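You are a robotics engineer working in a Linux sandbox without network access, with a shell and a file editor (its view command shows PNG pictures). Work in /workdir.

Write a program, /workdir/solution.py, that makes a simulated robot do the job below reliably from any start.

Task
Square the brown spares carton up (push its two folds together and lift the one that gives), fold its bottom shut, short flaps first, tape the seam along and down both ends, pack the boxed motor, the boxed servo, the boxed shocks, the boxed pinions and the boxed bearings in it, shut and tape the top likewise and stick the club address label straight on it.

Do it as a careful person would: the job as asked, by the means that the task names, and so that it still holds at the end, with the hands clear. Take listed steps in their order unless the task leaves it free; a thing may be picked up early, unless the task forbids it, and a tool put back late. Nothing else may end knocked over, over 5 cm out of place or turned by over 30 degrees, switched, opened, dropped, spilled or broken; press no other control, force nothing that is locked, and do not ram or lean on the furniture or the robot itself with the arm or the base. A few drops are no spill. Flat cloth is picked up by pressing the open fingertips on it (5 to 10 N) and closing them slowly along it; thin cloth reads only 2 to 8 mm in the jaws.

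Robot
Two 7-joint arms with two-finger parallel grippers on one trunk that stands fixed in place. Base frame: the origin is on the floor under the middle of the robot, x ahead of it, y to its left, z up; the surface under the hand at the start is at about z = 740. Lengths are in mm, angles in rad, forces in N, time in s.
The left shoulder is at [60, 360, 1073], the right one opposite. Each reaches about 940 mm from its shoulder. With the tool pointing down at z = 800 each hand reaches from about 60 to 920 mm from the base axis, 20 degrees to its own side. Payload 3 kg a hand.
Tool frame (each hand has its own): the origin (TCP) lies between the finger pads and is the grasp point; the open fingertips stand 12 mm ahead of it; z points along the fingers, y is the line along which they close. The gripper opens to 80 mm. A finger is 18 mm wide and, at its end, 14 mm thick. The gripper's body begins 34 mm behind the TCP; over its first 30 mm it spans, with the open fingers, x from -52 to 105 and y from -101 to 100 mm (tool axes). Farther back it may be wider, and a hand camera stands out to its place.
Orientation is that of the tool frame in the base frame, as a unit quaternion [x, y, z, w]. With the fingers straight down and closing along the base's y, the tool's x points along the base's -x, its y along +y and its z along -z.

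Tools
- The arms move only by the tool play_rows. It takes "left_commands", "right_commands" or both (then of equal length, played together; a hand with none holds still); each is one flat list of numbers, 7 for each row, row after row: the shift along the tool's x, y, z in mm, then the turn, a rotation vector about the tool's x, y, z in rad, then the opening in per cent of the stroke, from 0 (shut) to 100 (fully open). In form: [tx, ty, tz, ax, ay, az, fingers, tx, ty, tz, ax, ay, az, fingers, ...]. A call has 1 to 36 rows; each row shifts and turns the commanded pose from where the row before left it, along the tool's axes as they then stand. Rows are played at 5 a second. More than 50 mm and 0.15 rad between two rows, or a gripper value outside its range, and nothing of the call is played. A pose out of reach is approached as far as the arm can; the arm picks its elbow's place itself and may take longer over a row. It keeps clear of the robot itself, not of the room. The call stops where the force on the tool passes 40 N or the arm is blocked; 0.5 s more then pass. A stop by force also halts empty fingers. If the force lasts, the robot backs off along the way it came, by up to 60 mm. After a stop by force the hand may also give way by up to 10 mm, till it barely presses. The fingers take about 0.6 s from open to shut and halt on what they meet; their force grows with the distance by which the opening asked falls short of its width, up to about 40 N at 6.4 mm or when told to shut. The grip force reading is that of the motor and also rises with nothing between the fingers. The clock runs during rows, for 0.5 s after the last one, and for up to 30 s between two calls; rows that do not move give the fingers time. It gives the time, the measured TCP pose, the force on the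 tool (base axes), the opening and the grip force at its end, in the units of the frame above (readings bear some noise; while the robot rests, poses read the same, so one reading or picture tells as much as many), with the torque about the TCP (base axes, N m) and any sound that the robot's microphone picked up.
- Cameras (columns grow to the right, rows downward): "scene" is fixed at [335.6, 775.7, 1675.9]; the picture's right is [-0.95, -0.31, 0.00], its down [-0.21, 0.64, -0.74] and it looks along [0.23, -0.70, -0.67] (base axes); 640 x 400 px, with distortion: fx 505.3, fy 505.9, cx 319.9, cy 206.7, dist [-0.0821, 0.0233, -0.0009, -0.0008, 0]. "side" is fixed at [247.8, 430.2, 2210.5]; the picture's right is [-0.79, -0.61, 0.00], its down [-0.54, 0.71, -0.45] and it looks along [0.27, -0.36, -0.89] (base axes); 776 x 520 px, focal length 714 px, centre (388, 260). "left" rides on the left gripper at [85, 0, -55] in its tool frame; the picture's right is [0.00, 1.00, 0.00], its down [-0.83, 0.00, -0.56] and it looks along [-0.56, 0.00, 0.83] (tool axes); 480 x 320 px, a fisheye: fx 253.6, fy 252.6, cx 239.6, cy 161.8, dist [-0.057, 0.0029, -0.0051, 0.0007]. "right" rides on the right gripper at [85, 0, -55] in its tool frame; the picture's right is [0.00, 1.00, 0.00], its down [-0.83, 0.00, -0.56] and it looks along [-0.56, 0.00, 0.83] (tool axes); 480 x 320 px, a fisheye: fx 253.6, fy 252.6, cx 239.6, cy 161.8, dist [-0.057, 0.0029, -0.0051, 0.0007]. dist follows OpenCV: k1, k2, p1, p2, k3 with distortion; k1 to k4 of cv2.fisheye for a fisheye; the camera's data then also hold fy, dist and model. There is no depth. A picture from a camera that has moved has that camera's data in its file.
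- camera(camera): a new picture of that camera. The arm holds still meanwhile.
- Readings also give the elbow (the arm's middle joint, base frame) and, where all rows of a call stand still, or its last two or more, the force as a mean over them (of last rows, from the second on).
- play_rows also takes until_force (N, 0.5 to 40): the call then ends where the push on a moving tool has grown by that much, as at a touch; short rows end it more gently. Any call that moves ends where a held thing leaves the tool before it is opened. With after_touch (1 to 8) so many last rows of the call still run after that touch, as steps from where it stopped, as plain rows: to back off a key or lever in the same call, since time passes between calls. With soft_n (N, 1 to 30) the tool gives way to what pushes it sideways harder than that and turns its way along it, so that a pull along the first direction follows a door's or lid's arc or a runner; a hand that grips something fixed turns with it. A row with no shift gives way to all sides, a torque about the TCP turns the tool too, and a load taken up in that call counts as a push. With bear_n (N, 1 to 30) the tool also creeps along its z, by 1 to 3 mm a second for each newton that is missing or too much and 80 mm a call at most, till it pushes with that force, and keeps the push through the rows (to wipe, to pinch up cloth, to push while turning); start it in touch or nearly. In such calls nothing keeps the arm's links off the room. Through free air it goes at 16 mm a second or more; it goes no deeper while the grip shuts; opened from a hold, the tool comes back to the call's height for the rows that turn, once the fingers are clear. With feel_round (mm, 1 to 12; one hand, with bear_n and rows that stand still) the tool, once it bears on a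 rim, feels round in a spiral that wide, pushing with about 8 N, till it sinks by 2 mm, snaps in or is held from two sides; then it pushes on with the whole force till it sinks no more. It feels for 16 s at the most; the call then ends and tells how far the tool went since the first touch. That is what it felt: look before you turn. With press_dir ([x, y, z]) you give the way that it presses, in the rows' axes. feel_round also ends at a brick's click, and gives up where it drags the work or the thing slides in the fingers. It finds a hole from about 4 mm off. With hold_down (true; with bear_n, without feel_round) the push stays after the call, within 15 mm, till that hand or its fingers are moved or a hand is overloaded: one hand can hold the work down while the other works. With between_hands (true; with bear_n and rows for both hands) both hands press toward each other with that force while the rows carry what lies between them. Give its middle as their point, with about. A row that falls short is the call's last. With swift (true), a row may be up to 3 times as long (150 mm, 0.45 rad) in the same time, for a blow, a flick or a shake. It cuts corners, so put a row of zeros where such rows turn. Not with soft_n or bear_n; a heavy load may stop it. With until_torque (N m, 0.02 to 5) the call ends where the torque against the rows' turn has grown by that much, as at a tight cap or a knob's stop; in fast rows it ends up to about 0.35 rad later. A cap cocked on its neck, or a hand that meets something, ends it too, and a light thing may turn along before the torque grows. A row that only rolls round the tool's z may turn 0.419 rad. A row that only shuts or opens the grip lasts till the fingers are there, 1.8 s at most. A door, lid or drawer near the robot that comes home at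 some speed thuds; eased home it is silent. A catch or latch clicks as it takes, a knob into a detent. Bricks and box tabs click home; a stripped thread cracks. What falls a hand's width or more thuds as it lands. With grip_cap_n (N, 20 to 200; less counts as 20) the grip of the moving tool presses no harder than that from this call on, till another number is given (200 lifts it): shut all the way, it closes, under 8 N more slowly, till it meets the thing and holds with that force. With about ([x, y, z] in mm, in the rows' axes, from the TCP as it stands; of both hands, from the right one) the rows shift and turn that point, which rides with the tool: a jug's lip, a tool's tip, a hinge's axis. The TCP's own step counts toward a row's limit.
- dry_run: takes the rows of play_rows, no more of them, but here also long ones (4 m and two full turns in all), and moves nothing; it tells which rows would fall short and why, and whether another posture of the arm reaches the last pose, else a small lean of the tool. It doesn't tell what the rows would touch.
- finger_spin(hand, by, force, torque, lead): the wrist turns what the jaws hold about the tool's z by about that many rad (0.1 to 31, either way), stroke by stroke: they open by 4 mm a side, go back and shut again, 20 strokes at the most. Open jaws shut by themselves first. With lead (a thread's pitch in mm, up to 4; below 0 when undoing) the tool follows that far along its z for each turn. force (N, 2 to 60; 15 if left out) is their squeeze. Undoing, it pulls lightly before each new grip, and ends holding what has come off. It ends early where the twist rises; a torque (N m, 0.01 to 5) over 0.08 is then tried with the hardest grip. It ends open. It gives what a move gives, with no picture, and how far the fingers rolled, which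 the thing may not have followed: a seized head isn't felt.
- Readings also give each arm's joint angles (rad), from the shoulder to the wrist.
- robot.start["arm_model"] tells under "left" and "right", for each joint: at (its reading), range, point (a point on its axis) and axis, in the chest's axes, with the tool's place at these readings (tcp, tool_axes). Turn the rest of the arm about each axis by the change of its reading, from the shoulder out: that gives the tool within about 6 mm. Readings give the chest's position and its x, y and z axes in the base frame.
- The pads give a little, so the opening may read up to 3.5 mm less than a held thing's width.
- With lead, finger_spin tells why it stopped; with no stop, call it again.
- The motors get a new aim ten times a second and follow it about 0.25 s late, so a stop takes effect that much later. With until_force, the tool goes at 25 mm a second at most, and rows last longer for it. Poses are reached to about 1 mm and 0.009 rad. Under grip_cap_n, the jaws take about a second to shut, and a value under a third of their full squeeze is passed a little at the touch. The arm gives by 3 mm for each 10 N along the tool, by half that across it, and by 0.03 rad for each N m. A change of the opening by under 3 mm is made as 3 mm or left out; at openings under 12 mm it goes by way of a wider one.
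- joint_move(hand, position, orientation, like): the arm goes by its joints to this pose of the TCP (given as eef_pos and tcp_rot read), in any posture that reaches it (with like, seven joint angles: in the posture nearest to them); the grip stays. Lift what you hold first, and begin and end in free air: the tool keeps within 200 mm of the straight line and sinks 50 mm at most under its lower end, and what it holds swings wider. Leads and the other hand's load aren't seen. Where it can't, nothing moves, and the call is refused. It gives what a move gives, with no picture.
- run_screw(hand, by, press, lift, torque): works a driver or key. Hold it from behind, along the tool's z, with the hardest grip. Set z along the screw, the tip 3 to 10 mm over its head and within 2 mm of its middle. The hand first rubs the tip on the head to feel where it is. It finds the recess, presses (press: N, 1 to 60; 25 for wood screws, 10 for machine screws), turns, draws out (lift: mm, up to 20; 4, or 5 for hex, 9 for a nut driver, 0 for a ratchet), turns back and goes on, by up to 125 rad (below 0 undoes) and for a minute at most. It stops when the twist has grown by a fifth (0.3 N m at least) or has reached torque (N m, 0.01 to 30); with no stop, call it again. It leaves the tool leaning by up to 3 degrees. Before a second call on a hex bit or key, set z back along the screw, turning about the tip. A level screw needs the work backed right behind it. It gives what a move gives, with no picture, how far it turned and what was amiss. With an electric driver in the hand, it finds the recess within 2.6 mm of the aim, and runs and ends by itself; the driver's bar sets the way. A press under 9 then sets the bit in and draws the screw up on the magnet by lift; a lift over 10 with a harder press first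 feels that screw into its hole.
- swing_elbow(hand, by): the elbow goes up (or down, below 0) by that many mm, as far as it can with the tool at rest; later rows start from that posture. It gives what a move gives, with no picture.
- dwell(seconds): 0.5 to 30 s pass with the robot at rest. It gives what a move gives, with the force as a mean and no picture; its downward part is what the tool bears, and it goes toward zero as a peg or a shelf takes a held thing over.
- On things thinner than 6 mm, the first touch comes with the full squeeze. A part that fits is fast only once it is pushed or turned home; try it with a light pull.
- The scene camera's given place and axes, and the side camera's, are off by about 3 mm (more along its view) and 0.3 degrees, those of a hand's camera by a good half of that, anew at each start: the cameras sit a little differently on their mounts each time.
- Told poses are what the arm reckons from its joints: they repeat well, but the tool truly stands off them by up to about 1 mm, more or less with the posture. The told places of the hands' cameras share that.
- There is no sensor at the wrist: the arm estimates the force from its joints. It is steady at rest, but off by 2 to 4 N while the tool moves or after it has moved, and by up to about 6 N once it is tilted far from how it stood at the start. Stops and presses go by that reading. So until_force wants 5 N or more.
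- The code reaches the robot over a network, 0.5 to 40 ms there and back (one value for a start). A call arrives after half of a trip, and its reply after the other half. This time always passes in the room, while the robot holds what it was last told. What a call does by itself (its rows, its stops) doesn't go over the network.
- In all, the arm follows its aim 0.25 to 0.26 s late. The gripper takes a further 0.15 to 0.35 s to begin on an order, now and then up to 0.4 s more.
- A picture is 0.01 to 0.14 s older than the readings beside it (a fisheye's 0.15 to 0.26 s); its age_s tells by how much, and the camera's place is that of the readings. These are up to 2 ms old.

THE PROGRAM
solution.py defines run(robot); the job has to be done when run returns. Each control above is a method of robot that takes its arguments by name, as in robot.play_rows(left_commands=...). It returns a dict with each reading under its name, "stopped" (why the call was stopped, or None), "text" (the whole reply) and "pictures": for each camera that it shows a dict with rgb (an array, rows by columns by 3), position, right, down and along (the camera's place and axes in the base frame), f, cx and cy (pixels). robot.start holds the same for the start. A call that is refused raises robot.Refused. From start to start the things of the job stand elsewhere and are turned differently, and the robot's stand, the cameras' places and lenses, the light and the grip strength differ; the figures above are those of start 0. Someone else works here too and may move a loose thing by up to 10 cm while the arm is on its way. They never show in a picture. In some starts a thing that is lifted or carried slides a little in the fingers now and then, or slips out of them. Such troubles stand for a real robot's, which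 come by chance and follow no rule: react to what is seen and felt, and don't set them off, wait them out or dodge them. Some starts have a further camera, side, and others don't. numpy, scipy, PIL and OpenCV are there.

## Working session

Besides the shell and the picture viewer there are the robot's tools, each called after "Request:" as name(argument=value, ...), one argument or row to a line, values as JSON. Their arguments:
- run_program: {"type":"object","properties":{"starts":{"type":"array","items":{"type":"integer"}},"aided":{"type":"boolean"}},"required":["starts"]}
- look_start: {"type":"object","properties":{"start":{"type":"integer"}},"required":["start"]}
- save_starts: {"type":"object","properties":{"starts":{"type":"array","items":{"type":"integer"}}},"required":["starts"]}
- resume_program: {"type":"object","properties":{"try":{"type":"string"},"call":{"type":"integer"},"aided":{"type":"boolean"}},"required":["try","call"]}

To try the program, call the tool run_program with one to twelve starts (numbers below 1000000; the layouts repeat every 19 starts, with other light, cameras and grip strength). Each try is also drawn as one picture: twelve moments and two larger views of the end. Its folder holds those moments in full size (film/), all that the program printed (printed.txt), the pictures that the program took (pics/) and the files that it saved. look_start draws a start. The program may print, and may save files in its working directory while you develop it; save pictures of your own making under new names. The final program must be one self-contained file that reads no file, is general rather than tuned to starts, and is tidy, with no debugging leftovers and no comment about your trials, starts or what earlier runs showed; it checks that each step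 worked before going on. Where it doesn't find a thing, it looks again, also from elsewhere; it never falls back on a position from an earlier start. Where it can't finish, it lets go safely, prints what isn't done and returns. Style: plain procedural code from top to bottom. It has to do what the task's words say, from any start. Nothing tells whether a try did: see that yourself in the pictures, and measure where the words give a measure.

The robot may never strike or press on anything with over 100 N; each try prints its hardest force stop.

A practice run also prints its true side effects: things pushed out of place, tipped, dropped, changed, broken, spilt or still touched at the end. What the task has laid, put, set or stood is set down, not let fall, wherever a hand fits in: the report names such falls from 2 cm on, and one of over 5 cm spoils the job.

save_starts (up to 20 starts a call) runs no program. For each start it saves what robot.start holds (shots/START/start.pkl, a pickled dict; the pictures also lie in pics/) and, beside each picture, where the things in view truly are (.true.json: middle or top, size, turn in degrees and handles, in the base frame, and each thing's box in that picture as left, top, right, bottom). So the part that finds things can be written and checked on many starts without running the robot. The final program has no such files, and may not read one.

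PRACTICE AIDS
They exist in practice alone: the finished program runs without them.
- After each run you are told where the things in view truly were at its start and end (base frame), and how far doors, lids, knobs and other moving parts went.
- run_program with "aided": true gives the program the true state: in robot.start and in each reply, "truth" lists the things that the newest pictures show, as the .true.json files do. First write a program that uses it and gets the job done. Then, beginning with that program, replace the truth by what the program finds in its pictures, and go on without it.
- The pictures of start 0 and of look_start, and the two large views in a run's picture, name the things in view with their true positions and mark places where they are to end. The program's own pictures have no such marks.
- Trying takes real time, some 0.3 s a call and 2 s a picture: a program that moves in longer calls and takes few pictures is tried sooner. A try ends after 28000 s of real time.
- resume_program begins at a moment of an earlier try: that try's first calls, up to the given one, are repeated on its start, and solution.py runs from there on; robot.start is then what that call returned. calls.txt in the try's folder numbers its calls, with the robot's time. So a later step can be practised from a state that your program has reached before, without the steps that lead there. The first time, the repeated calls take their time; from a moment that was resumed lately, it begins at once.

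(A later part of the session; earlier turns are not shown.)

```bash
cd /workdir && sed -n 1,330p plan.py
```

```text
# Looking round, and recovering

def resting(hand):
    return np.array([480, S['work'][1] + SIDE[hand] * 290, 1080])


def rest():
    """Both hands up, open and back on their own sides, with the elbows in an easy posture."""
    lift_hands()
    S['grip'].update(left=80, right=80)
    poses = [(resting(hand), tool(-Z, heading(SIDE[hand] * 135))) for hand in HANDS]
    with suppress(Short):
        travel(*poses)
    for hand, (p, R) in zip(HANDS, poses):
        if abs(S['read'][hand + '_joint angles'][2]) > 0.7 or norm(aim(hand)[0] - p) > 10:
            posture(hand, (p, R), [0, -0.2, 0, 2.3, 0, 0.9, -0.8])


def draw_back():
    """Get the hands clear after a miss, and set down what they still hold."""
    with suppress(Missed):
        retrace()
    if not holding():
        S['held'] = None
        jaws(*[S['grip'][hand] or 50 for hand in HANDS])
    with suppress(Short):
        move(*[shifted(hand, 10 * Z - 20 * aim(hand)[1][:, 2]) for hand in HANDS], speed=60)
    lift_hands()
    if holding():
        S['held'][3]()
    rest()


def attempt(act, *arguments):
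    """Tell whether something went through without a miss."""
    with suppress(Missed):
        act(*arguments)
        return True
    for _ in range(4):
        with suppress(Missed):
            draw_back()
            return False
    raise Failed('the hands do not get clear')


def photos_from(left=None, right=None):
    """Pictures from these poses of the hands, or from as near to them as the arms get."""
    if not attempt(travel, left, right):
        with suppress(Short):
            travel(left, right)
    return photos(*[hand for hand, target in zip(HANDS, (left, right)) if target])


def survey(shift=0):
    """Four pictures that cover the table; or four more, from a shifted place."""
    lift_hands(1080)
    S['grip'].update(left=80, right=80)
    S['survey'] = S['survey'] if shift else []
    for shots in ((((600, 230, 1280), (600, 80, TABLE), Y), ((600, -400, 1280), (600, -290, TABLE), -Y)),
                  (((480, 330, 1280), (540, 330, TABLE), -X), ((640, -170, 1230), (640, -70, TABLE), -Y))):
        S['survey'] += photos_from(*[camera_pose(np.add(eye, shift * (X + 0.6 * Z)), target, top) for eye, target, top in shots])
    return S['survey']


def shows_table(points):
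    """Behind which of these points some picture, old or new, shows bare table."""
    return np.max([sample(view, 'table', points) for view in S['views'] + S['survey']], axis=0) > 0.5


def find_on_table(name, find, least, *arguments):
    """Find a thing in the pictures of the table, taking new ones from elsewhere where it does not show well."""
    for shift in (-70, -140, None):
        centre, yaw, score, *side = find(S['survey'], *arguments)
        if score > (least if shift else 0.7 * least):
            return centre, yaw, *side
        if shift:
            survey(shift)
    raise Failed('the %s is not to be seen' % name)


def find_flat(views):
    return fit_carton(views, states(FLAT), (600, -150), 200, np.arange(-180, 180, 3.0))[:3]


def find_carton(candidates, near=None, yaw=None):
    """Look at the carton with both hands' cameras, and keep its pose and which of these states it is in."""
    near, yaw = S['carton'] if near is None else (near, yaw)
    lift_hands()
    S['grip'].update(left=80, right=80)
    for higher, turn in ((0, 12), (50, 45), (-30, 90), (20, 90)):
        eye = np.array([min(near[0], 600), np.clip(near[1], -170, -40), max(1130, near[2] + 330) + higher])
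        S['close'] = photos_from(*[camera_pose(eye + SIDE[hand] * 215 * Y, near - SIDE[hand] * 80 * Y, SIDE[hand] * Y) for hand in HANDS])
        top, turned, score, state = fit_carton(S['close'], candidates, near, 110, yaw + np.arange(-turn, turn + 1, 3.0))
        if score > 5:
            sure = norm((top - near)[:2]) < 45 and abs(turned - yaw) < turn
            near, yaw = top, turned
            if sure:
                S['carton'], S['state'] = (top, turned), state
                rest()
                return top, turned
    raise Failed('the carton does not look as it should')


# Carrying the boxes. To be packed, a box is taken across its length and near its top, as the hand does not fit into the carton.

TO_PACK = (0, 180), 4
TO_PARK = (0, 90, 180, 270), 10, 1.5
TO_ROBOT = [80 * heading(way) for way in range(120, 241, 20)]


def inside(points, centre, yaw, half):
    """Which points lie over a turned rectangle."""
    return (abs(((points - centre) @ rot(Z, yaw))[..., :2]) < half).all(-1)


def clashes(p, R, opening, name, spare=0):
    """How many points of the hand would be in something: a thing of the job, or where no picture shows bare table behind."""
    points = [block((-12, 0, 12), [s * (opening / 2 + d) for s in (-1, 1) for d in (4, 17)], (13, -10)),
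              block((-27 - spare, 0, 27 + spare), np.linspace(-106 - spare, 106 + spare, 11), (-30, -70)),
              block((-55 - spare, 66, 88, 110 + spare), (-23 - spare, 0, 23 + spare), (-44,))]
    points = p + np.vstack(points) @ R.T
    solids = S['solids'] + [(top, yaw, np.array(BOXES[other][1:3]) / 2 + 2) for other, (top, yaw) in S['boxes'].items() if other != name]
    with_wrist = np.vstack([points, p - 200 * R[:, 2] + block((-150, -75, 0), (-50, 0, 50), (-55,))])
    known = sum((inside(with_wrist, top, yaw, half) & (with_wrist[:, 2] < top[2])).sum() for top, yaw, half in solids)
    return 5 * known + (~shows_table(points[None])).sum()


def strain(hand, p, R):
    """How far a pose lies outside what the arm does with ease, or under the other arm; 3 and more is out of reach."""
    wrist, raised = [(p - back * R[:, 2] - [60, SIDE[hand] * 360, 0])[:2] for back in (200, 400)]
    camera = np.degrees(np.arctan2(R[1, 0], R[0, 0]) - np.arctan2(wrist[1], wrist[0]))
    crossing = min(SIDE[hand] * (S['work'][1] - p[1]), 720 - p[0])
    failed = sum(other == hand and (np.array(gap(tried, (p, R))) < (12, 0.3)).all() for other, tried in S['tried'])
    stretch = max(0, (340 - norm(wrist)) / 40, (max(norm(wrist), norm(raised)) - 770) / 8, (crossing - 20) / 20)
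    return stretch + 3 * (abs(wrap(camera + SIDE[hand] * 45)) < 35) + 2 * failed


def grips(name, top, yaw, turns, deep, right_cost=0):
    """Ways to take a box, so deep under its top, the freest first: cost, hand, pose and opening."""
    found, p = [(99, None, None, None)], top - min(deep, BOXES[name][3] - 18) * Z
    for hand in HANDS:
        for turn in turns:
            opening = min(80, BOXES[name][1 if turn % 180 else 2] + 18)
            for tilt in (0, 14, -14, 28):
                R = tool(-Z * cos(tilt) + heading(yaw + turn) * sin(tilt), heading(yaw + turn))
                if strain(hand, p, R) < 3:
                    liking = abs(tilt) / 20 + np.hypot(p[0] - 60, p[1] - SIDE[hand] * 360) / 2000 + right_cost * (hand == 'right')
                    found.append((clashes(p, R, opening, name) + strain(hand, p, R) + liking, hand, (p, R), opening))
    return sorted(found, key=lambda grip: grip[0])


def drags(name, top, shifts=TO_ROBOT):
    """Ways to slide a thing under two shut fingers, the freest first: cost, hand, pose and shift."""
    found = []
    for shift in shifts:
        lane = top + np.linspace(0.7, 1.4, 5)[:, None] * shift + np.linspace(-0.4, 0.4, 5)[:, None, None] * np.cross(Z, shift)
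        blocked = (~bare(name, lane * [1, 1, 0] + TABLE * Z)).sum()
        for hand in HANDS:
            for lean in (14, 26, 36):
                for camera in range(0, 360, 15):
                    R = tool(-Z * cos(lean) - unit(shift) * sin(lean), heading(camera))
                    p, _ = at(top, R, [-9 * np.tanh(9 * R[2, 0]), -14 * np.tanh(9 * R[2, 1]), 12])
                    if strain(hand, p, R) < 3:
                        cost = sum(clashes(p + share * shift + 2 * Z, R, 0, name) for share in (0, 0.5, 1))
                        found.append((cost + blocked + strain(hand, p, R) + lean / 30, hand, (p, R), shift))
    if not found:
        raise Failed('the %s is out of reach' % name)
    return sorted(found, key=lambda way: way[0])


def easiest(*arguments):
    """The cost of the best way to take a box."""
    return grips(*arguments)[0][0]


def look_at_box(name, *wishes):
    """Find a box anew from close by, with the hand that is likely to take it. Returns the hand that stands over it."""
    top, yaw = S['boxes'][name]
    way = grips(name, top, yaw, *wishes)[0]
    _, hand, (p, R), _ = way if way[1] else drags(name, top)[0]
    S['tried'].append((hand, (p, R)))
    S['grip'][hand] = 80
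    travel(**{hand: (p - 235 * R[:, 2], R)})
    go(hand, (p - 170 * R[:, 2], R))
    S['tried'].pop()
    S['views'] += photos(hand)
    seen, turned, score = find_box(S['views'][-1:], name, top)
    if score < 0.6:
        rest()
        survey()
        seen, turned = find_on_table('boxed ' + name, find_box, 0.55, name)
    S['boxes'][name] = seen, turned
    if norm(seen - top) > 15:
        raise Missed('the box has moved')
    return hand if score >= 0.6 else None


def hover(looked, hand, p, R, opening):
    """Bring a hand over a pose at a box, after the one that has looked at it."""
    if hand != looked:
        rest()
    S['tried'].append((hand, (p, R)))
    S['grip'][hand] = opening
    if gap(aim(hand), (p - 170 * R[:, 2], R))[1] > 0.1 or hand != looked:
        travel(**{hand: (p - 235 * R[:, 2], R)})
    go(hand, [(p - 170 * R[:, 2], R), (p - 60 * R[:, 2], R)], speed=150)


def slide(looked, hand, grip, shift):
    p, R = grip
    hover(looked, hand, p, R, 1)
    drag(hand, p, R, shift, 2.5)
    rest()


def pick(name, looked, *wishes):
    """Lift a box. Returns the hand, its axes in those of the box, and the height of its grasp."""
    top, yaw = S['boxes'][name]
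    _, hand, (p, R), opening = grips(name, top, yaw, *wishes)[0]
    hover(looked, hand, p, R, opening)
    reach_down(hand, p, R)
    grasp(hand, BOXES[name][1] - 6, BOXES[name][2] + 6, lambda: put(hand, p, R))
    S['tried'].pop()
    go(hand, shifted(hand, 20 * Z), speed=50)
    go(hand, (np.array([*p[:2], 985]), R), speed=150)
    return hand, rot(Z, -yaw) @ R, p[2]


def put(hand, p, R):
    """Lower the held box to this pose and let go."""
    travel(**{hand: (np.array([*p[:2], 985]), R)}, speed=170)
    go(hand, (p + 25 * Z, R), speed=120)
    if not holding():
        raise Missed('the box has slipped out')
    go(hand, (p, R), speed=25, until_force=8)
    let_go(hand, min(80, max(20, width(hand)) + 9))
    go(hand, (np.array([*p[:2], 985]), R), speed=150)


def in_the_way(points, margin):
    return np.any([inside(points, centre, yaw, np.add(half, margin)) for centre, yaw, half in S['zones']], axis=0)


def open_carton(centre, yaw):
    """The room that the carton takes with its flaps spread."""
    return [(centre * [1, 1, 0] + z * Z, yaw, half) for z, half in ((900, (165, 80)), (875, (110, 148)))]


def bare(name, grid):
    """Where on a grid the table is free for this box."""
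    free = shows_table(grid)
    for other, (centre, yaw) in S['boxes'].items():
        spot = inside(grid, centre, yaw, np.array(BOXES[other][1:3]) / 2 + 8)
        free = free | spot if other == name else free & ~spot
    return free


def parking(name, hand, held, height):
    """The nearest bare spot out of the way where the box can be set down and later taken up again, and its yaw there."""
    top = S['boxes'][name][0]
    grid = plane(np.array([550, S['work'][1] + 100, TABLE]), 550, 10.0)
    room = 10 * cv2.distanceTransform(np.uint8(bare(name, grid)), cv2.DIST_L2, 5)
    spots = grid[(room > 48) & ~in_the_way(grid, 45) & (SIDE[hand] * (grid[..., 1] - S['work'][1]) > -100)] * [1, 1, 0] + top * Z
    ways = []
    for spot in spots[np.argsort(norm(spots - top, axis=1))][::3]:
        for yaw in range(0, 360, 45):
            p, R = np.array([*spot[:2], height]), rot(Z, yaw) @ held
            cost = strain(hand, p, R) + clashes(p, R, 80, name) + clashes(p, R, 80, name, 14)
            if strain(hand, p, R) < 1 and (not ways or cost < ways[0][0]):
                ways = sorted(ways + [(cost + easiest(name, spot, yaw, *TO_PACK), spot, yaw)], key=lambda way: way[0])
        if ways and ways[0][0] < 0.65:
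            break
    if not ways:
        raise Failed('there is no room to set the boxed %s aside' % name)
    return ways[0][1:]


def park(name):
    """Set a box aside, or first draw it out of a place that is too tight for a grip."""
    S['solids'] = S['fixtures']
    looked = look_at_box(name, *TO_PARK)
    top, yaw = S['boxes'][name]
    if easiest(name, top, yaw, *TO_PARK) > 4:
        cost, hand, grip, shift = drags(name, top)[0]
        if cost < easiest(name, top, yaw, *TO_PARK):
            slide(looked, hand, grip, shift)
            S['boxes'][name] = top + shift, yaw
            return
    hand, held, height = pick(name, looked, *TO_PARK)
    S['solids'] = S['fixtures'] + open_carton(S['work'], 0)
    spot, yaw = parking(name, hand, held, height)
    put(hand, np.array([*spot[:2], height]), rot(Z, yaw) @ held)
    S['boxes'][name] = spot, yaw
    S['parked'].append(name)
    if hand == 'right':
        rest()


def pack_box(name, across, level, deep):
    """Put a box in the carton, or first set it where the hand has room to take it as it has to."""
    top, yaw = S['carton']
    S['solids'] = S['fixtures']
    looked = look_at_box(name, TO_PACK[0], deep)
    if easiest(name, *S['boxes'][name], TO_PACK[0], deep) > 2 + 5 * max(0, S['parked'].count(name) - 1):
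        rest()
        park(name)
        raise Missed('the box had to be moved first')
    hand, held, height = pick(name, looked, TO_PACK[0], deep)
    R = tool(-Z, heading(yaw + SIDE[hand] * 90)) @ tool(-Z, held[:, 0]).T @ held
    p = top + across * heading(yaw + 90)
    p[2] = max(809 + 22 * R[2, 0], level + height - TABLE + 2)
    put(hand, p, R)


# The steps of the job

def lay_out():
    """Find everything, and choose the work place: to the left of the tape gun and in good reach of both hands."""
    survey()
    S['boxes'] = {name: find_on_table('boxed ' + name, find_box, 0.55, name) for name in BOXES}
    gun, turn, _ = find_on_table('tape gun', find_gun, 0.5)
    S['home'] = gun
    S['label'] = label, along = find_on_table('label', find_label, 0.5)
    S['carton'] = centre, yaw = find_on_table('carton', find_flat, 3)
    S['views'], S['survey'] = S['survey'], []
    S['goal'] = goal = np.array([min(540, gun[0] - 125), gun[1] + 255, FLAT])
    S['work'] = work = np.array([558, np.clip(goal[1] + 70, -170, -70), 0])
    S['fixtures'] = [(label + 26 * heading(along) + 4 * Z, along, (64, 63)), (label + 4 * Z, along, (61, 42)), (gun + 26 * Z, turn, (158, 68))]
```

```bash
cd /workdir && sed -n 330,600p plan.py; cat dev.py; cat ms.sh sl.sh mk.sh
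```

```text
    S['fixtures'] = [(label + 26 * heading(along) + 4 * Z, along, (64, 63)), (label + 4 * Z, along, (61, 42)), (gun + 26 * Z, turn, (158, 68))]
    S['zones'] = [(centre + (goal - centre) * share, yaw, (172, 123)) for share in np.linspace(0, 1, 6)]
    S['zones'] += [(goal, yaw + wrap(-90 - yaw) * share, (172, 123)) for share in np.linspace(0, 1, 10)]
    S['zones'] += [(goal + 70 * Y, 0, (115, 240)), (goal + 70 * Y, 0, (30, 290)), (work, 0, (110, 230)), (gun - 40 * X, turn, (160, 60))]
    rest()


def make_room():
    """Set aside the boxes that lie where the carton or the hands will be, or that could not be taken from beside the open carton."""
    for _ in range(20):
        S['solids'] = S['fixtures'] + open_carton(S['work'], 0)
        names = [name for name, (top, yaw) in S['boxes'].items()
                 if in_the_way(top, 36) or (name not in S['parked'] and easiest(name, top, yaw, *TO_PACK) > 0.65)]
        if not names:
            return
        S['solids'] = S['fixtures']
        attempt(park, min(names, key=lambda name: easiest(name, *S['boxes'][name], *TO_PARK)))
    raise Failed('the boxes could not be cleared from the work place')


def lay_across():
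    """Slide the flat carton until its folds lie to the left and to the right of the work place."""
    goal = S['goal']
    for _ in range(7):
        centre, yaw = find_carton(states(FLAT))
        turn = np.clip(wrap(-90 - yaw), -60, 60)
        if abs(turn) < 4 and norm(goal - centre) < 12:
            return
        if attempt(slide_flat, centre, turn, goal):
            S['carton'] = goal, yaw + turn
    raise Failed('the flat carton does not slide into place')


def square():
    for _ in range(3):
        lay_across()
        centre, yaw = S['carton']
        if attempt(square_up, centre, heading(yaw)):
            S['carton'] = centre - 70 * heading(yaw) + (TUBE - FLAT) * Z, yaw
        find_carton(states(FLAT) + states(TUBE))
        if S['state'][0] == TUBE:
            return
    raise Failed('the carton does not stay square')


def stand_up():
    """Stand the tube on its top flaps, with the seam pointing ahead."""
    work = S['work']
    for _ in range(7):
        top, yaw = S['carton']
        if S['state'][0] == TUBE:
            if attempt(roll_over, top - 74 * Z, -heading(yaw), 104, work + 861.5 * Z, (-30, 60), (25, 0), (30, 60, 50, 15)):
                S['carton'] = work + ON_FLAPS * Z, -90
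        elif abs(yaw) < 6 and norm((top - work)[:2]) < 35:
            return
        elif attempt(turn_carton, top, -heading(yaw), work + ON_FLAPS * Z):
            S['carton'] = work + ON_FLAPS * Z, 0
        find_carton(states(TUBE) + states(ON_FLAPS, skews=(-6, 0, 6)))
    raise Failed('the carton does not stand bottom up')


def open_wide():
    """Bend the flaps out of the hands' way: the long ones, and for packing the short ones too."""
    for _ in range(6):
        (top, yaw), (rim, long, short, skew) = S['carton'], S['state']
        if long > (-60 if rim == UPRIGHT else -25):
            attempt(spread, top, heading(yaw + 90), 72, 80, *((125, 8) if rim == UPRIGHT else (95, 0.5)))
        elif rim == UPRIGHT and short > -30:
            attempt(spread_short, top, heading(yaw))
        else:
            return
        find_carton(states(rim, (-74, -46, -15), {-45, short}, (skew,)))
    raise Failed('the flaps do not stay open')


def fold():
    """Fold the short flaps, and once they stay down, the long ones."""
    tucked = False
    for _ in range(7):
        (top, yaw), (rim, long, short, skew) = S['carton'], S['state']
        if tucked and long > 20:
            return
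        if tucked and short == TUCKED:
            attempt(fold_long, top, heading(yaw + 90), rim == UPRIGHT)
            find_carton(states(rim, (-74, -46, -15, 15, 46), (TUCKED,)))
        else:
            tucked = attempt(fold_short, top, heading(yaw))
            find_carton(states(rim, (long,), (-45, 0, 45, TUCKED), {skew, 0}))
    raise Failed('the flaps do not stay folded')


def overlook_gun(centre, R):
    """Count the gun as bare table in the pictures, since the hand passes over it."""
    for view in S['views'] + S['survey']:
        for part in (block((-158, -20), (-32, -4), (-15, 15)), block((-24, 100), (-50, 66), (-29, 29)), block((90, 160), (-68, -10), (-29, 29))):
            cv2.fillConvexPoly(view['table'], cv2.convexHull(np.int32(project(view, centre + part @ R.T))), 1)


def slide_gun(centre, R, *shifts):
    """Slide the gun by the top of its roll; if it stands on edge, that tips it on its side."""
    slide('right', *drags('gun', centre + R @ [38, 8.5, 0] + (54 - 25 * abs(R[2, 2])) * Z, shifts)[0][1:])


def fetch_gun(close_view):
    """Bring the gun back from where it has got to, or first tip it on its side or slide it to where its handle can be pinched."""
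    survey().append(close_view)
    centre, yaw, lie = find_on_table('tape gun', find_gun, 0.4)
    G = rot(Z, yaw) @ lie
    rest()
    if lie is ON_EDGE:
        return slide_gun(centre, G, 90 * G[:, 2], -90 * G[:, 2])
    overlook_gun(centre, G)
    outline, ways = centre + block(range(-150, 151, 30), (-35, 35), (-29,)) @ rot(Z, yaw).T, []
    for shift in [0 * X] + [reach * heading(way) for reach in (50, 110) for way in range(0, 360, 20)]:
        swept = outline + np.array([shift / 2, shift])[:, None]
        blocked = (~bare('gun', swept) | inside(swept, *S['carton'], (104, 74))).sum() + 4 if shift.any() else 0
        for facing in (-1, 1):
            p, R = centre + shift + G @ [-135, -18, 0], tool(-Z, facing * G[2, 2] * heading(yaw))
            ways.append((clashes(p, R, 44, 'gun') + 5 * strain('right', p, R) + blocked + norm(p - S['home']) / 40, shift, p, R, facing))
    _, shift, p, R, facing = min(ways, key=lambda way: way[0])
    if shift.any():
        return slide_gun(centre, G, shift)
    hover('right', 'right', p, R, 44)
    reach_down('right', p, R)
    bring_home = lambda: hang_gun(S['home'] + [-10, 36, 0], facing)
    grasp('right', 17, 30, bring_home)
    bring_home()


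def gun_at_hand():
    """Tell whether the gun lies at its place, hub up and with room for the hand beside it. Else do something about that."""
    top, yaw = S['carton']
    S['solids'] = S['fixtures'][:2] + [(top + 55 * Z, yaw, (110, 80))]
    view, = photos_from(right=(S['home'] + [-75, 0, 240], DOWN))
    centre, turn, score, lie = find_gun([view])
    if score < 0.45 or lie is not HUB_UP or abs(turn) > 25 or norm(centre - S['home']) > 52:
        attempt(fetch_gun, view)
    elif (centre - S['home'])[1] < 30 and share(view, 'vivid', centre + rot(Z, turn) @ [-28, -112, 53], turn, 84, 44) > 0.03:
        overlook_gun(centre, rot(Z, turn))
        attempt(slide_gun, centre, rot(Z, turn), (S['home'] + 40 - centre) * Y)
    else:
        S['gun'] = centre, turn
        return True
    return False


def use_gun():
    top, yaw = S['carton']
    hold_shut(top, heading(yaw))
    take_gun(*S['gun'])
    tape(top, heading(yaw))


def check_gun():
    """Make sure that the gun is back at its place. The job can go on even if it is not."""
    with suppress(Failed):
        for _ in range(12):
            if gun_at_hand():
                return rest()
            find_carton([S['state']])
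    print('The tape gun is not back at its place.')
    rest()


def seal():
    for _ in range(30):
        (top, yaw), taped = S['carton'], False
        if abs(yaw) > 6 or norm((top - S['work'])[:2]) > 35:
            if attempt(roll_over, top - 34 * Z, heading(yaw + 90), 74, S['work'] + (top - 34) * Z, (0, 0), (25, 25), (0, 0, 0, 0)):
                S['carton'] = S['work'] + top * Z, 0
        elif gun_at_hand() and attempt(use_gun):
            taped = True
            attempt(put_gun, *S['gun'])
        top, yaw = find_carton(states(S['state'][0], (TAPED, 46), (TUCKED,)))
        if taped and max(share(view, 'tape', top + 3 * Z, yaw, 190, 30) for view in S['close']) > 0.8:
            return check_gun()
    raise Failed('the tape does not hold')


def turn_over():
    work = S['work']
    for _ in range(3):
        top, yaw = S['carton']
        if attempt(roll_over, top - 67 * Z, heading(yaw + 90), 74, work + 809.5 * Z, (-180, 0), (-18, 0, 25), (35, 85, 85, 25)):
            S['carton'] = work + UPRIGHT * Z, 0
        find_carton(states(ON_FLAPS, (TAPED,), (TUCKED,)) + states(UPRIGHT))
        if S['state'][0] == UPRIGHT:
            return
    raise Failed('the carton does not stand top up')


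def shows_in_carton(name):
    return max(share(view, BOXES[name][0], *S['carton'], 190, 130) for view in S['close'])


def pack():
    """Two piles in the middle of the carton, clear of where the short flaps swing in. A box that slips into it stays there."""
    S['fixtures'] = S['fixtures'] + open_carton(*S['carton'])
    for name, *place in (('motor', -38, 744, 2), ('servo', 16, 744, -1), ('shocks', 16, 770, 4), ('pinions', -38, 786, 4), ('bearings', 16, 794, 4)):
        before = shows_in_carton(name)
        for _ in range(14):
            placed = attempt(pack_box, name, *place)
            find_carton(states(UPRIGHT, (-72,), (-42,)))
            if shows_in_carton(name) - before > (0.005 if placed else 0.02):
                del S['boxes'][name]
                break
        else:
            raise Failed('the boxed %s is not packed' % name)


def fetch_label():
    middle, yaw = S['label']
    for depth, up in ((-60, 130), (-30, 170)):
        seen, turned, score = find_label(photos_from(by_label(middle, heading(yaw), depth, up)), middle, 100)
        if score > 0.45:
            break
    else:
        raise Failed('the label is not on its feeder')
    S['label'] = seen, turned
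    peel_label(seen, heading(turned))
    if share(photos('left')[0], 'paper', seen, turned, 90, 56) > 0.6:
        raise Missed('the label is still on its feeder')


def label():
    if not any(attempt(fetch_label) for _ in range(3)):
        raise Failed('the label does not come off its feeder')
    stick_label(*S['carton'])
    top, yaw = find_carton(states(UPRIGHT, (TAPED,), (TUCKED,)))
    if max(share(view, 'paper', top + LABEL_ASIDE * heading(yaw + 90), yaw, 100, 64) for view in S['close']) < 0.7:
        raise Failed('the label is not to be seen on the carton')


STEPS = [('find the things', lay_out), ('make room', make_room), ('square the carton up', square), ('stand it bottom up', stand_up),
         ('open the bottom flaps', open_wide), ('fold the bottom', fold), ('tape the bottom', seal), ('turn the carton over', turn_over),
         ('open the top flaps', open_wide), ('pack the boxes', pack), ('fold the top', fold), ('tape the top', seal), ('stick the label on', label)]


def run(robot):
    begin(robot)
    S.update(work=np.array([558, -100, 0]), parked=[], tried=[])
    for k, (_, step) in enumerate(STEPS):
        try:
            step()
        except Exception as trouble:
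            print('Stopped: %s. Not done: %s.' % (trouble, ', '.join(name for name, _ in STEPS[k:])))
            with suppress(Failed, robot.Refused):
                attempt(draw_back)
            return


import pickle, sys, os, json, time
RESUME = None
OVERRIDE = False
STOP = 99
PATCH = {}
LATE = 0
def log(*a):
    with open('log.txt', 'a') as f: f.write(' '.join(str(x) for x in a) + '\n')
T = {}
def brief(r):
    out = []
    for t in r.get('truth', []):
        n = t['name']; old = T.get(n); T[n] = t
        if old and not n.startswith(('brown', 'boxed', 'red tape', 'club')):
            d = np.linalg.norm(np.subtract(t.get('centre', [0]), old.get('centre', [0]))); a = abs(t.get('now', 0) - old.get('now', 0))
            if d > 1.5 or a > 0.5: log('* KNOCK', n, round(d, 1), round(a, 1))
        if n.startswith('brown spares carton'):
            n = n[20:]
            if 'now' in t: out.append(''.join(w[0] for w in n.replace('back', 'K').split()) + '=%d' % round(t['now']))
            elif not n: out.append('C%s y%d t%d' % ([int(x) for x in t['centre']], t['yaw'], t['tilt']))
    return ' '.join(o for o in sorted(out) if not o.endswith('f=0') and not o.startswith(('Kw', 'lw'))).replace(', ', ',')
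class Counting:
    def __init__(s, robot): s.r, s.n, s.start, s.Refused = robot, 0, robot.start, robot.Refused; brief(robot.start)
    def __getattr__(s, k):
        def f(**a):
            s.n += 1; r = getattr(s.r, k)(**a); b = brief(r)
            fr = sys._getframe(1)
            while fr.f_code.co_name in ('play', 'move', 'go', 'travel', 'both', 'jaws', 'grasp', 'let_go', 'reach_down', 'wait', '<listcomp>', '<genexpr>', 'photos'): fr = fr.f_back
            if k == 'camera':
                pickle.dump(({a: b for a, b in r['pictures'][a['camera']].items()}, dict(T)), open('pic%04d_%s.pkl' % (s.n, a['camera']), 'wb'))
            else:
                odd = [l[:330] for l in r['text'].split('\n') if l and not l.startswith(('clock', 'left_', 'right_', 'chest', 'left joints', 'right joints', 'stops so far'))]
                if k == 'dwell': odd = [l for l in odd if l.startswith('heard')]
                if 'out of reach' in r['text']: log('   q', r['left_joint angles'], r['left_elbow'], r['right_joint angles'], r['right_elbow'])
                I = lambda v: ','.join('%d' % round(x) for x in v)
                log(' %d %s:%d L%s w%.1f R%s w%.1f %s %s' % (s.n, fr.f_code.co_name, fr.f_lineno - fr.f_code.co_firstlineno, I(r['left_wrist_force']), r['left_gripper_width'],
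                    I(r['right_wrist_force']), r['right_gripper_width'], b, ('!! ' if any(not l.startswith('heard') for l in odd) else '') + '|'.join(odd)))
            return r
        return f
def true_carton():
    c = T.get('brown spares carton')
    if not c: return None
    p, yaw = np.array(c['centre'], float), c['yaw']
    w = T.get('brown spares carton right wall', {}).get('now', 90)
    if p[2] < 760: return p * [1, 1, 0] + 70 * cos(w) * heading(yaw) + (FLAT if w < 30 else TUBE) * Z, yaw
    return p * [1, 1, 0] + 72 * (1 if cos(yaw) + 0.5 * -sin(yaw) > 0 else -1) * heading(yaw + 90) + 70 * cos(w) * heading(yaw) + (ON_FLAPS if p[2] > 830 else UPRIGHT) * Z, yaw
_fit_carton, _find_box, _find_gun, _find_label, _attempt = fit_carton, find_box, find_gun, find_label, attempt
def fit_carton(views, candidates, near, span, yaws):
    t0 = time.time(); top, yaw, score, state = _fit_carton(views, candidates, near, span, yaws); t = true_carton()
    pickle.dump((candidates, near, span, yaws, t), open('fit%04d.pkl' % S['robot'].n, 'wb'))
    log('* carton', np.round(top), round(yaw, 1), round(score, 2), state, 'err', t and (np.round(top - t[0]), round(wrap(yaw - t[1], 180), 1)), '%.1fs' % (time.time() - t0))
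    if candidates[0][1] == 90: log('* tape share', [round(float(share(v, 'tape', top + 3 * Z, yaw, 190, 30)), 2) for v in views])
    if OVERRIDE and t and span < 200 and (np.linalg.norm(top - t[0]) > 12 or score <= 0.15 or abs(wrap(yaw - t[1], 180)) > 4):
        side = 'bottom' if t[0][2] == ON_FLAPS else 'top'
        now = lambda *ws: np.mean([T.get('brown spares carton %s %s flap' % (w, side), {'now': 0})['now'] for w in ws])
        state = min(candidates, key=lambda c: abs(c[0] - t[0][2]) * 9 + abs(c[1] - now('front', 'back')) + abs(c[2] - now('left', 'right')))
        log('* OVERRIDE', state)
        return t[0], np.mean(yaws) + wrap(t[1] - np.mean(yaws), 180), 0.5, state
    return top, yaw, score, state
def logged(f, name):
    def g(views, *a):
        r = f(views, *a); n = name or 'boxed ' + a[0]; t = T.get(n)
        log('*', n, None if r[0] is None else np.round(r[0][:2]), round(r[1]), round(r[2], 2), [round(x[2, 2]) for x in r[3:]], 'err', t and r[0] is not None and (np.round(r[0] - t['centre'])[:2], round(wrap(r[1] - t['yaw'], 90))))
        return r
    return g
find_box, find_gun, find_label = logged(_find_box, None), logged(_find_gun, 'red tape gun'), logged(_find_label, 'club address label')
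def attempt(act, *arguments):
    def f(*a):
        try: act(*a)
        except Missed as e: log('* MISSED', act.__name__, str(e)[:100]); raise
    return _attempt(f, *arguments)
_gun_has_slid = gun_has_slid
def gun_has_slid():
    r = _gun_has_slid()
    if r: log('* SLID', r)
    return r
_hover = hover
def hover(looked, hand, p, R, opening):
    n = sys._getframe(1).f_locals.get('name') or sys._getframe(2).f_locals.get('name', 'gun')
    log('* hover', sys._getframe(1).f_code.co_name, hand, np.round(p), 'tilt', round(np.degrees(np.arccos(-R[2, 2]))), 'cam', round(np.degrees(np.arctan2(R[1, 0], R[0, 0]))), 'clash', clashes(p, R, opening, n))
    _hover(looked, hand, p, R, opening)
_gun_at_hand = gun_at_hand
LOOKS = [99]
def gun_at_hand():
    LOOKS[0] -= 1
    if LOOKS[0] < 0: raise Failed('enough')
    return _gun_at_hand()
DROPS = []
_play = play
def play(dense, **options):
    fr = sys._getframe(1)
    while fr.f_code.co_name in ('play', 'move', 'go', 'travel', 'both', 'jaws', 'grasp', 'let_go', 'reach_down', 'wait', '<listcomp>', '<genexpr>', 'photos'): fr = fr.f_back
    if DROPS and DROPS[0][0] == '%s:%d' % (fr.f_code.co_name, fr.f_lineno - fr.f_code.co_firstlineno):
        where, part = DROPS.pop(0); dense = {h: p[:max(1, round(part * len(p)))] for h, p in dense.items()}
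        _play(dense); log('* DROP', where, part, np.round(aim('right')[0])); S['grip']['right'] = 50; _play({'right': [aim('right')] * 2}); wait(1)
        raise Missed('emulated drop')
    return _play(dense, **options)
def staged(k, name, step):
    def f():
        if RESUME and k < RESUME[1] or k >= STOP: return
        if RESUME and k == RESUME[1]:
            D = pickle.load(open('/workdir/runs/%s/state%d.pkl' % RESUME, 'rb')); S['robot'].n = D.pop('n')
            for key in ('views', 'close', 'survey'):
                if key in D: D[key] = [develop(v) for v in D[key]]
            T.update(D.pop('T')); S.update(D); S.update(PATCH)
            if 'home' not in S and 'gun' in S: S['home'] = S['gun'][0]
            if LATE: S['robot'].n = LATE; begin(S['robot']); S['grip'].update({h: 0 for h in HANDS if width(h) < 30})
        D = {a: b for a, b in S.items() if a not in ('robot', 'read', 'held')}; D['n'] = S['robot'].n; D['T'] = T
        for key in ('views', 'close', 'survey'):
            if key in D: D[key] = [{a: b for a, b in v.items() if a == 'rgb' or np.ndim(b) < 2} for v in D[key]]
        pickle.dump(D, open('state%d.pkl' % k, 'wb')); log('== %d %s call %d  %s' % (k, name, S['robot'].n, time.strftime('%H:%M:%S')))
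        try: step()
        except Exception as e: log('* FAILED', repr(e)[:150]); raise
    return f
STEPS = [(name, staged(k, name, step)) for k, (name, step) in enumerate(STEPS)]
_run = run
def run(robot): _run(Counting(robot))
#!/bin/bash
# misses and force stops of runs
for d in "$@"; do echo -n "${d: -3}: "; grep -E '^==|MISSED|KNOCK|passed its limit|left the tool|SLID' $d/log.txt | grep -v 'MISSED.*row' | sed -E 's/^== ([0-9]+).*/<\1>/; s/^ ([0-9]+) ([a-z_]+:[0-9]+).*passed its limit.*/\1@\2 FORCE;/; s/^ ([0-9]+) ([a-z_]+:[0-9]+).*left the tool.*/\1@\2 slip;/; s/^\* MISSED (.*)/\1;/; s/something is under the fingers/UNDER/; s/the fingers hold nothing/EMPTY/; s/the box has moved/MOVED/; s/the box had to be moved first/REPARK/' | tr '\n' ' ' | sed -E 's/(<[0-9]+> )+(<[0-9]+>)/\2/g'; echo; done
#!/bin/bash
# short condensed log
W=${W:-230} ./lg.sh $1 $2 | sed -E 's/ C[-0-9,]+ y-?[0-9]+ t[0-9]+//; s/left hand out of reach, approached as far as the arm can/LOOR/; s/right hand out of reach, approached as far as the arm can/ROOR/; s/ [A-Za-z]+=-?[0-9]+//g; s/the force on the tool changed by as much.*/touch/; s/the force on the tool passed its limit at/FORCE/; s/the readings are from.*//' | grep -v 'by_the_ends:5\|put:6.*touch' | cut -c1-${C:-130}
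#!/bin/bash
# ./mk.sh [run_folder stage] ; env EXTRA = python line appended
cd /workdir; cat base.py see.py steps.py plan.py dev.py > solution.py
if [ -n "$1" ]; then echo "RESUME = ('$1', $2)" >> solution.py; grep "^== $2 " runs/$1/log.txt; fi
echo "$EXTRA" >> solution.py
python3 -m py_compile solution.py
```

```bash
cd /workdir && sed -i "s/grep -v 'MISSED.\*row'/grep -v 'MISSED.*row' | grep -v 'thumb nut 64.0'/" ms.sh && sed -i "s/if d > 1.5 or a > 0.5: log/if (d > 1.5 or a > 0.5) and 'thumb nut' not in n: log/" dev.py && ./ms.sh runs/092_* | cut -c1-200; for s in 182 220; do echo == $s; sed -n '/^== 2/,$p' runs/092_start$s/log.txt | grep -v 'thumb nut' | cut -c1-220 | head -48; done
```

```text
182: <2> 128@square_up:23 FORCE; slide_flat out of reach; slide_flat out of reach; slide_flat out of reach; slide_flat out of reach; slide_flat out of reach; slide_flat out of reach; slide_flat out of
183: <1> park EMPTY; park MOVED; <12> 
185: <9> pack_box REPARK; pack_box EMPTY; pack_box MOVED; pack_box REPARK; <12> 
190: <9> pack_box UNDER; pack_box REPARK; pack_box REPARK; pack_box REPARK; <12> 
198: <2> 
199: <1> park EMPTY; park MOVED; <12> 
200: <12> 
201: <1> 67@put:2 slip; park MOVED; <9> pack_box REPARK; pack_box out of reach; pack_box REPARK; pack_box REPARK; <12> 
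202: <1> park EMPTY; park MOVED; <12> 
204: <12> 
220: <1> park EMPTY; park MOVED; <2> 155@square_up:23 FORCE; <3> roll_over the carton is not between the hands; turn_carton out of reach; turn_carton out of reach; roll_over out of reach; roll_over th
223: <1> park EMPTY; park MOVED; <12> 
== 182
== 2 square the carton up call 106  10:49:17
 107 f:1 L-1,0,-1 w79.6 R0,-2,0 w79.6 C[520,-183,742] y-107 t0 rw=2 
 108 photos_from:5 L-1,0,-1 w79.6 R0,-2,0 w79.6 C[520,-183,742] y-107 t0 rw=2 
* carton [ 498. -250.  750.] -108.0 19.08 (750, 0, 0, 0) err (array([-2.,  0.,  0.]), np.float64(-1.0)) 0.8s
 111 rest:6 L0,-2,2 w79.6 R1,-1,-1 w79.6 C[520,-183,742] y-107 t0 rw=2 
 112 slide_flat:5 L-1,-1,-1 w20.0 R-1,-1,0 w20.0 C[520,-183,742] y-107 t0 rw=2 
 113 slide_flat:6 L-1,0,0 w20.0 R0,-1,0 w20.0 C[520,-183,742] y-107 t0 rw=2 
 114 slide_flat:7 L-3,4,10 w20.2 R-4,-1,19 w19.1 C[520,-183,742] y-107 t0 rw=2 
 115 slide_flat:8 L2,-1,6 w19.8 R-6,-1,15 w19.8 C[542,-225,742] y-90 t0 rw=2 
 116 slide_flat:9 L-1,1,-2 w20.0 R0,-2,0 w20.0 C[541,-225,742] y-89 t0 rw=2 
 117 lift_hands:3 L-1,1,-1 w20.0 R1,-2,0 w20.0 C[541,-225,742] y-89 t0 rw=2 
 118 f:1 L0,1,-1 w80.1 R0,0,0 w79.6 C[541,-225,742] y-89 t0 rw=2 
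 119 photos_from:5 L0,1,-1 w80.1 R1,0,0 w79.6 C[541,-225,742] y-89 t0 rw=2 
* carton [ 539. -294.  750.] -89.5 18.07 (750, 0, 0, 0) err (array([-3.,  1.,  0.]), np.float64(-0.5)) 0.7s
 122 rest:6 L-2,2,0 w80.1 R0,-1,0 w79.6 C[541,-225,742] y-89 t0 rw=2 
 123 around:2 L0,2,0 w48.0 R0,-1,0 w47.7 C[541,-225,742] y-89 t0 rw=2 
 124 square_up:19 L-2,0,-1 w48.0 R0,-2,0 w47.7 C[541,-225,742] y-89 t0 rw=2 
 125 square_up:20 L0,0,1 w48.0 R1,-1,-1 w47.7 C[541,-225,742] y-89 t0 rw=2 
 126 squeeze:3 L0,13,3 w48.2 R1,-14,0 w47.7 C[543,-224,742] y-90 t0 rw=2 
 127 square_up:23 L0,15,2 w48.2 R1,-19,2 w47.7 C[543,-222,755] y-90 t8 rw=2 
 128 square_up:23 L-1,0,0 w48.0 R0,0,0 w47.7 C[543,-217,742] y-90 t0 rw=12 !! stopped in row 9 (left hand): the force on the tool passed its limit at 40 N (the readings are from after the stop); the commanded pose is now
* MISSED square_up stopped in row 9 (left hand): the force on the tool passed its limit at 40 N (the readings are from 
 129 retrace:4 L1,0,0 w48.0 R0,-1,0 w47.7 C[541,-229,742] y-89 t0 rw=13 
 130 draw_back:6 L1,0,1 w48.0 R0,-2,0 w47.7 C[541,-229,742] y-89 t0 rw=13 
 131 draw_back:8 L2,1,-1 w48.0 R1,-1,-1 w47.7 C[541,-229,742] y-89 t0 rw=13 
 132 lift_hands:3 L-1,1,0 w48.0 R-1,-1,-1 w47.7 C[541,-229,742] y-89 t0 rw=13 
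 133 rest:6 L-1,0,-2 w80.1 R0,-1,-2 w79.6 C[541,-229,742] y-89 t0 rw=13 
 134 f:1 L-1,0,-1 w80.1 R1,0,0 w79.6 C[541,-229,742] y-89 t0 rw=13 
 135 photos_from:5 L-1,0,-1 w80.1 R1,0,0 w79.6 C[541,-229,742] y-89 t0 rw=13 
* carton [ 474. -402.  888.] -90.0 8.53 (888, 0, 0, 2) err (array([ -69., -104.,  138.]), np.float64(-1.0)) 1.1s
 138 f:1 L-1,-1,1 w80.1 R0,1,-1 w79.6 C[541,-229,742] y-89 t0 rw=13 
 139 photos_from:5 L-2,-1,1 w80.1 R-1,1,-1 w79.6 C[541,-229,742] y-89 t0 rw=13 
* carton [ 366. -302.  750.] -90.0 14.51 (750, 0, 0, 0) err (array([-176.,   -4.,    0.]), np.float64(-1.0)) 1.6s
 142 f:1 L-2,0,0 w80.1 R1,1,0 w79.6 rw=13 
 143 photos_from:5 L-1,1,0 w80.1 R1,1,0 w79.6 rw=13 
* carton [ 290. -306.  750.] -90.0 14.81 (750, 0, 0, 0) err (array([-252.,   -8.,    0.]), np.float64(-1.0)) 3.9s
 146 f:1 L0,0,-1 w80.1 R0,0,-1 w79.6 C[541,-229,742] y-89 t0 rw=13 
 147 photos_from:5 L0,0,-1 w80.1 R0,0,-1 w79.6 C[541,-229,742] y-89 t0 rw=13 
* carton [ 288. -316.  750.] -90.0 15.27 (750, 0, 0, 0) err (array([-254.,  -19.,    0.]), np.float64(-1.0)) 7.2s
 150 rest:6 L0,-1,1 w80.1 R1,-1,-1 w79.6 C[541,-229,742] y-89 t0 rw=13 
 151 posture:3 L-1,-1,0 w80.1 R0,-1,0 w79.6 C[541,-229,742] y-89 t0 rw=13 
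 152 f:1 L0,1,0 w80.1 R1,0,0 w79.6 C[541,-229,742] y-89 t0 rw=13 
 153 photos_from:5 L0,1,0 w80.1 R1,0,0 w79.6 C[541,-229,742] y-89 t0 rw=13 
* carton [ 288. -298.  750.] -90.0 15.52 (750, 0, 0, 0) err (array([-254.,   -1.,    0.]), np.float64(-1.0)) 0.6s
 156 rest:6 L0,0,0 w80.1 R0,0,0 w79.6 C[541,-229,742] y-89 t0 rw=13 
   q [0.396, 0.393, 0.817, 2.058, -0.337, 0.641, -0.171] [196.0, 238.0, 1343.1] [0.73, -1.676, -1.178, 3.033, -1.026, 1.602, -0.909] [-125.9, -627.9, 1070.9]
 157 slide_flat:5 L-1,0,-2 w19.8 R1,-1,0 w20.0 C[541,-229,742] y-89 t0 rw=13 !! right hand out of reach, approached as far as the arm can: row 10 (row 10: joint 4 at its end (1 is at the shoulder); short by 6.0 mm and 0.
   q [0.431, 0.436, 0.775, 2.068, -0.387, 0.593, -0.14] [206.0, 229.9, 1334.9] [0.731, -1.674, -1.18, 3.03, -1.028, 1.6, -0.911] [-125.0, -629.0, 1072.3]
== 220
== 2 square the carton up call 133  10:50:15
 134 f:1 L-1,0,0 w79.9 R0,1,-2 w79.5 C[520,-183,742] y-107 t0 rw=2 
 135 photos_from:5 L0,0,0 w79.9 R0,1,-2 w79.5 C[520,-183,742] y-107 t0 rw=2 
* carton [ 498. -248.  750.] -107.5 18.3 (750, 0, 0, 0) err (array([-2.,  2.,  0.]), np.float64(-0.5)) 1.8s
 138 rest:6 L-1,0,0 w79.9 R0,2,0 w79.5 C[520,-183,742] y-107 t0 rw=2 
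 139 slide_flat:5 L0,0,0 w20.2 R1,-1,0 w19.9 C[520,-183,742] y-107 t0 rw=2 
 140 slide_flat:6 L0,0,0 w20.2 R0,-1,0 w19.9 C[520,-183,742] y-107 t0 rw=2 
 141 slide_flat:7 L-2,3,11 w20.2 R-4,2,19 w19.5 C[520,-183,742] y-107 t0 rw=2 
 142 slide_flat:8 L3,1,8 w20.0 R-6,-1,18 w19.7 C[543,-226,742] y-90 t0 rw=2 
 143 slide_flat:9 L0,1,-1 w20.2 R1,-1,-1 w19.9 C[542,-225,742] y-90 t0 rw=2 
 144 lift_hands:3 L0,1,0 w20.2 R-1,0,0 w19.9 C[542,-225,742] y-90 t0 rw=2 
 145 f:1 L0,0,0 w79.9 R1,-1,-2 w79.9 C[542,-225,742] y-90 t0 rw=2 
 146 photos_from:5 L0,0,0 w79.9 R0,0,-1 w79.9 C[542,-225,742] y-90 t0 rw=2 
* carton [ 540. -293.  750.] -90.5 17.72 (750, 0, 0, 0) err (array([-2.,  2.,  0.]), np.float64(-0.5)) 0.9s
 149 rest:6 L0,1,1 w79.9 R0,0,0 w79.9 rw=2 
 150 around:2 L-1,0,0 w48.0 R0,1,-1 w48.0 rw=2 
 151 square_up:19 L0,1,1 w48.0 R1,0,0 w48.0 rw=2 
 152 square_up:20 L-1,1,0 w48.0 R0,2,0 w48.0 rw=2 
 153 squeeze:3 L-1,10,4 w47.9 R0,-9,-1 w48.2 rw=2 
 154 square_up:23 L-1,11,2 w47.9 R0,-13,1 w48.2 rw=2 
 155 square_up:23 L-2,2,3 w47.9 R1,0,0 w48.0 rw=11 !! stopped in row 9 (left hand): the force on the tool passed its limit at 40 N (the readings are from after the stop); the commanded pose is now the measured one
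* MISSED square_up stopped in row 9 (left hand): the force on the tool passed its limit at 40 N (the readings are from 
 156 retrace:4 L0,2,0 w48.0 R-1,0,0 w48.0 rw=11 
 157 draw_back:6 L0,2,0 w48.0 R-1,0,0 w48.0 rw=11 
 158 draw_back:8 L0,0,0 w48.0 R0,2,0 w48.0 rw=11 
 159 lift_hands:3 L-1,0,1 w48.0 R-1,-1,1 w48.0 rw=11 
 160 rest:6 L-1,0,-1 w79.9 R1,1,0 w79.9 rw=11 
 161 f:1 L-1,1,-1 w79.9 R0,0,-1 w79.9 rw=11 
 162 photos_from:5 L-1,1,-1 w79.9 R0,0,-1 w79.9 rw=11 
* carton [ 536. -297.  750.] -92.0 8.39 (750, 0, 0, 0) err (array([-6., -0.,  0.]), np.float64(-2.0)) 1.3s
 165 rest:6 L0,1,2 w79.9 R0,0,0 w79.9 C[542,-228,742] y-90 t0 rw=11 
 166 f:1 L0,1,0 w79.9 R0,0,-1 w79.9 C[542,-228,742] y-90 t0 rw=11 
 167 photos_from:5 L1,0,0 w79.9 R0,0,-1 w79.9 C[542,-228,742] y-90 t0 rw=11 
* carton [ 537. -298.  750.] -92.0 7.38 (750, 0, 0, 0) err (array([-5., -1.,  0.]), np.float64(-2.0)) 2.0s
 170 rest:6 L0,0,1 w79.9 R2,0,-1 w79.9 rw=11 
 171 around:2 L-1,0,0 w48.0 R0,1,1 w48.0 rw=11 
 172 square_up:19 L-1,2,2 w48.0 R-1,0,0 w48.0 rw=11 
 173 square_up:20 L0,1,0 w48.0 R-1,1,0 w48.0 rw=11 
 174 squeeze:3 L1,9,2 w48.2 R-2,-8,1 w48.2 rw=10 
 175 square_up:23 L1,3,0 w48.2 R1,-3,0 w48.2 rw=28 
 176 square_up:23 L0,2,0 w48.0 R-1,-3,0 w48.2 rw=90 
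 177 square_up:24 L0,1,-1 w48.0 R0,0,0 w48.0 rw=38 
 178 square_up:25 L0,1,-1 w48.0 R0,-1,0 w48.0 rw=38 
 179 square_up:26 L0,1,-1 w48.0 R0,-1,0 w48.0 rw=38 
 180 square_up:27 L0,1,-1 w48.0 R-1,0,-1 w48.0 rw=38 
 181 square_up:28 L0,1,-1 w48.0 R0,1,1 w48.0 rw=38 
 182 square_up:29 L0,1,-1 w48.0 R0,1,0 w48.0 rw=38 
 183 lift_hands:3 L0,1,-1 w48.0 R0,0,0 w48.0 rw=38 
```

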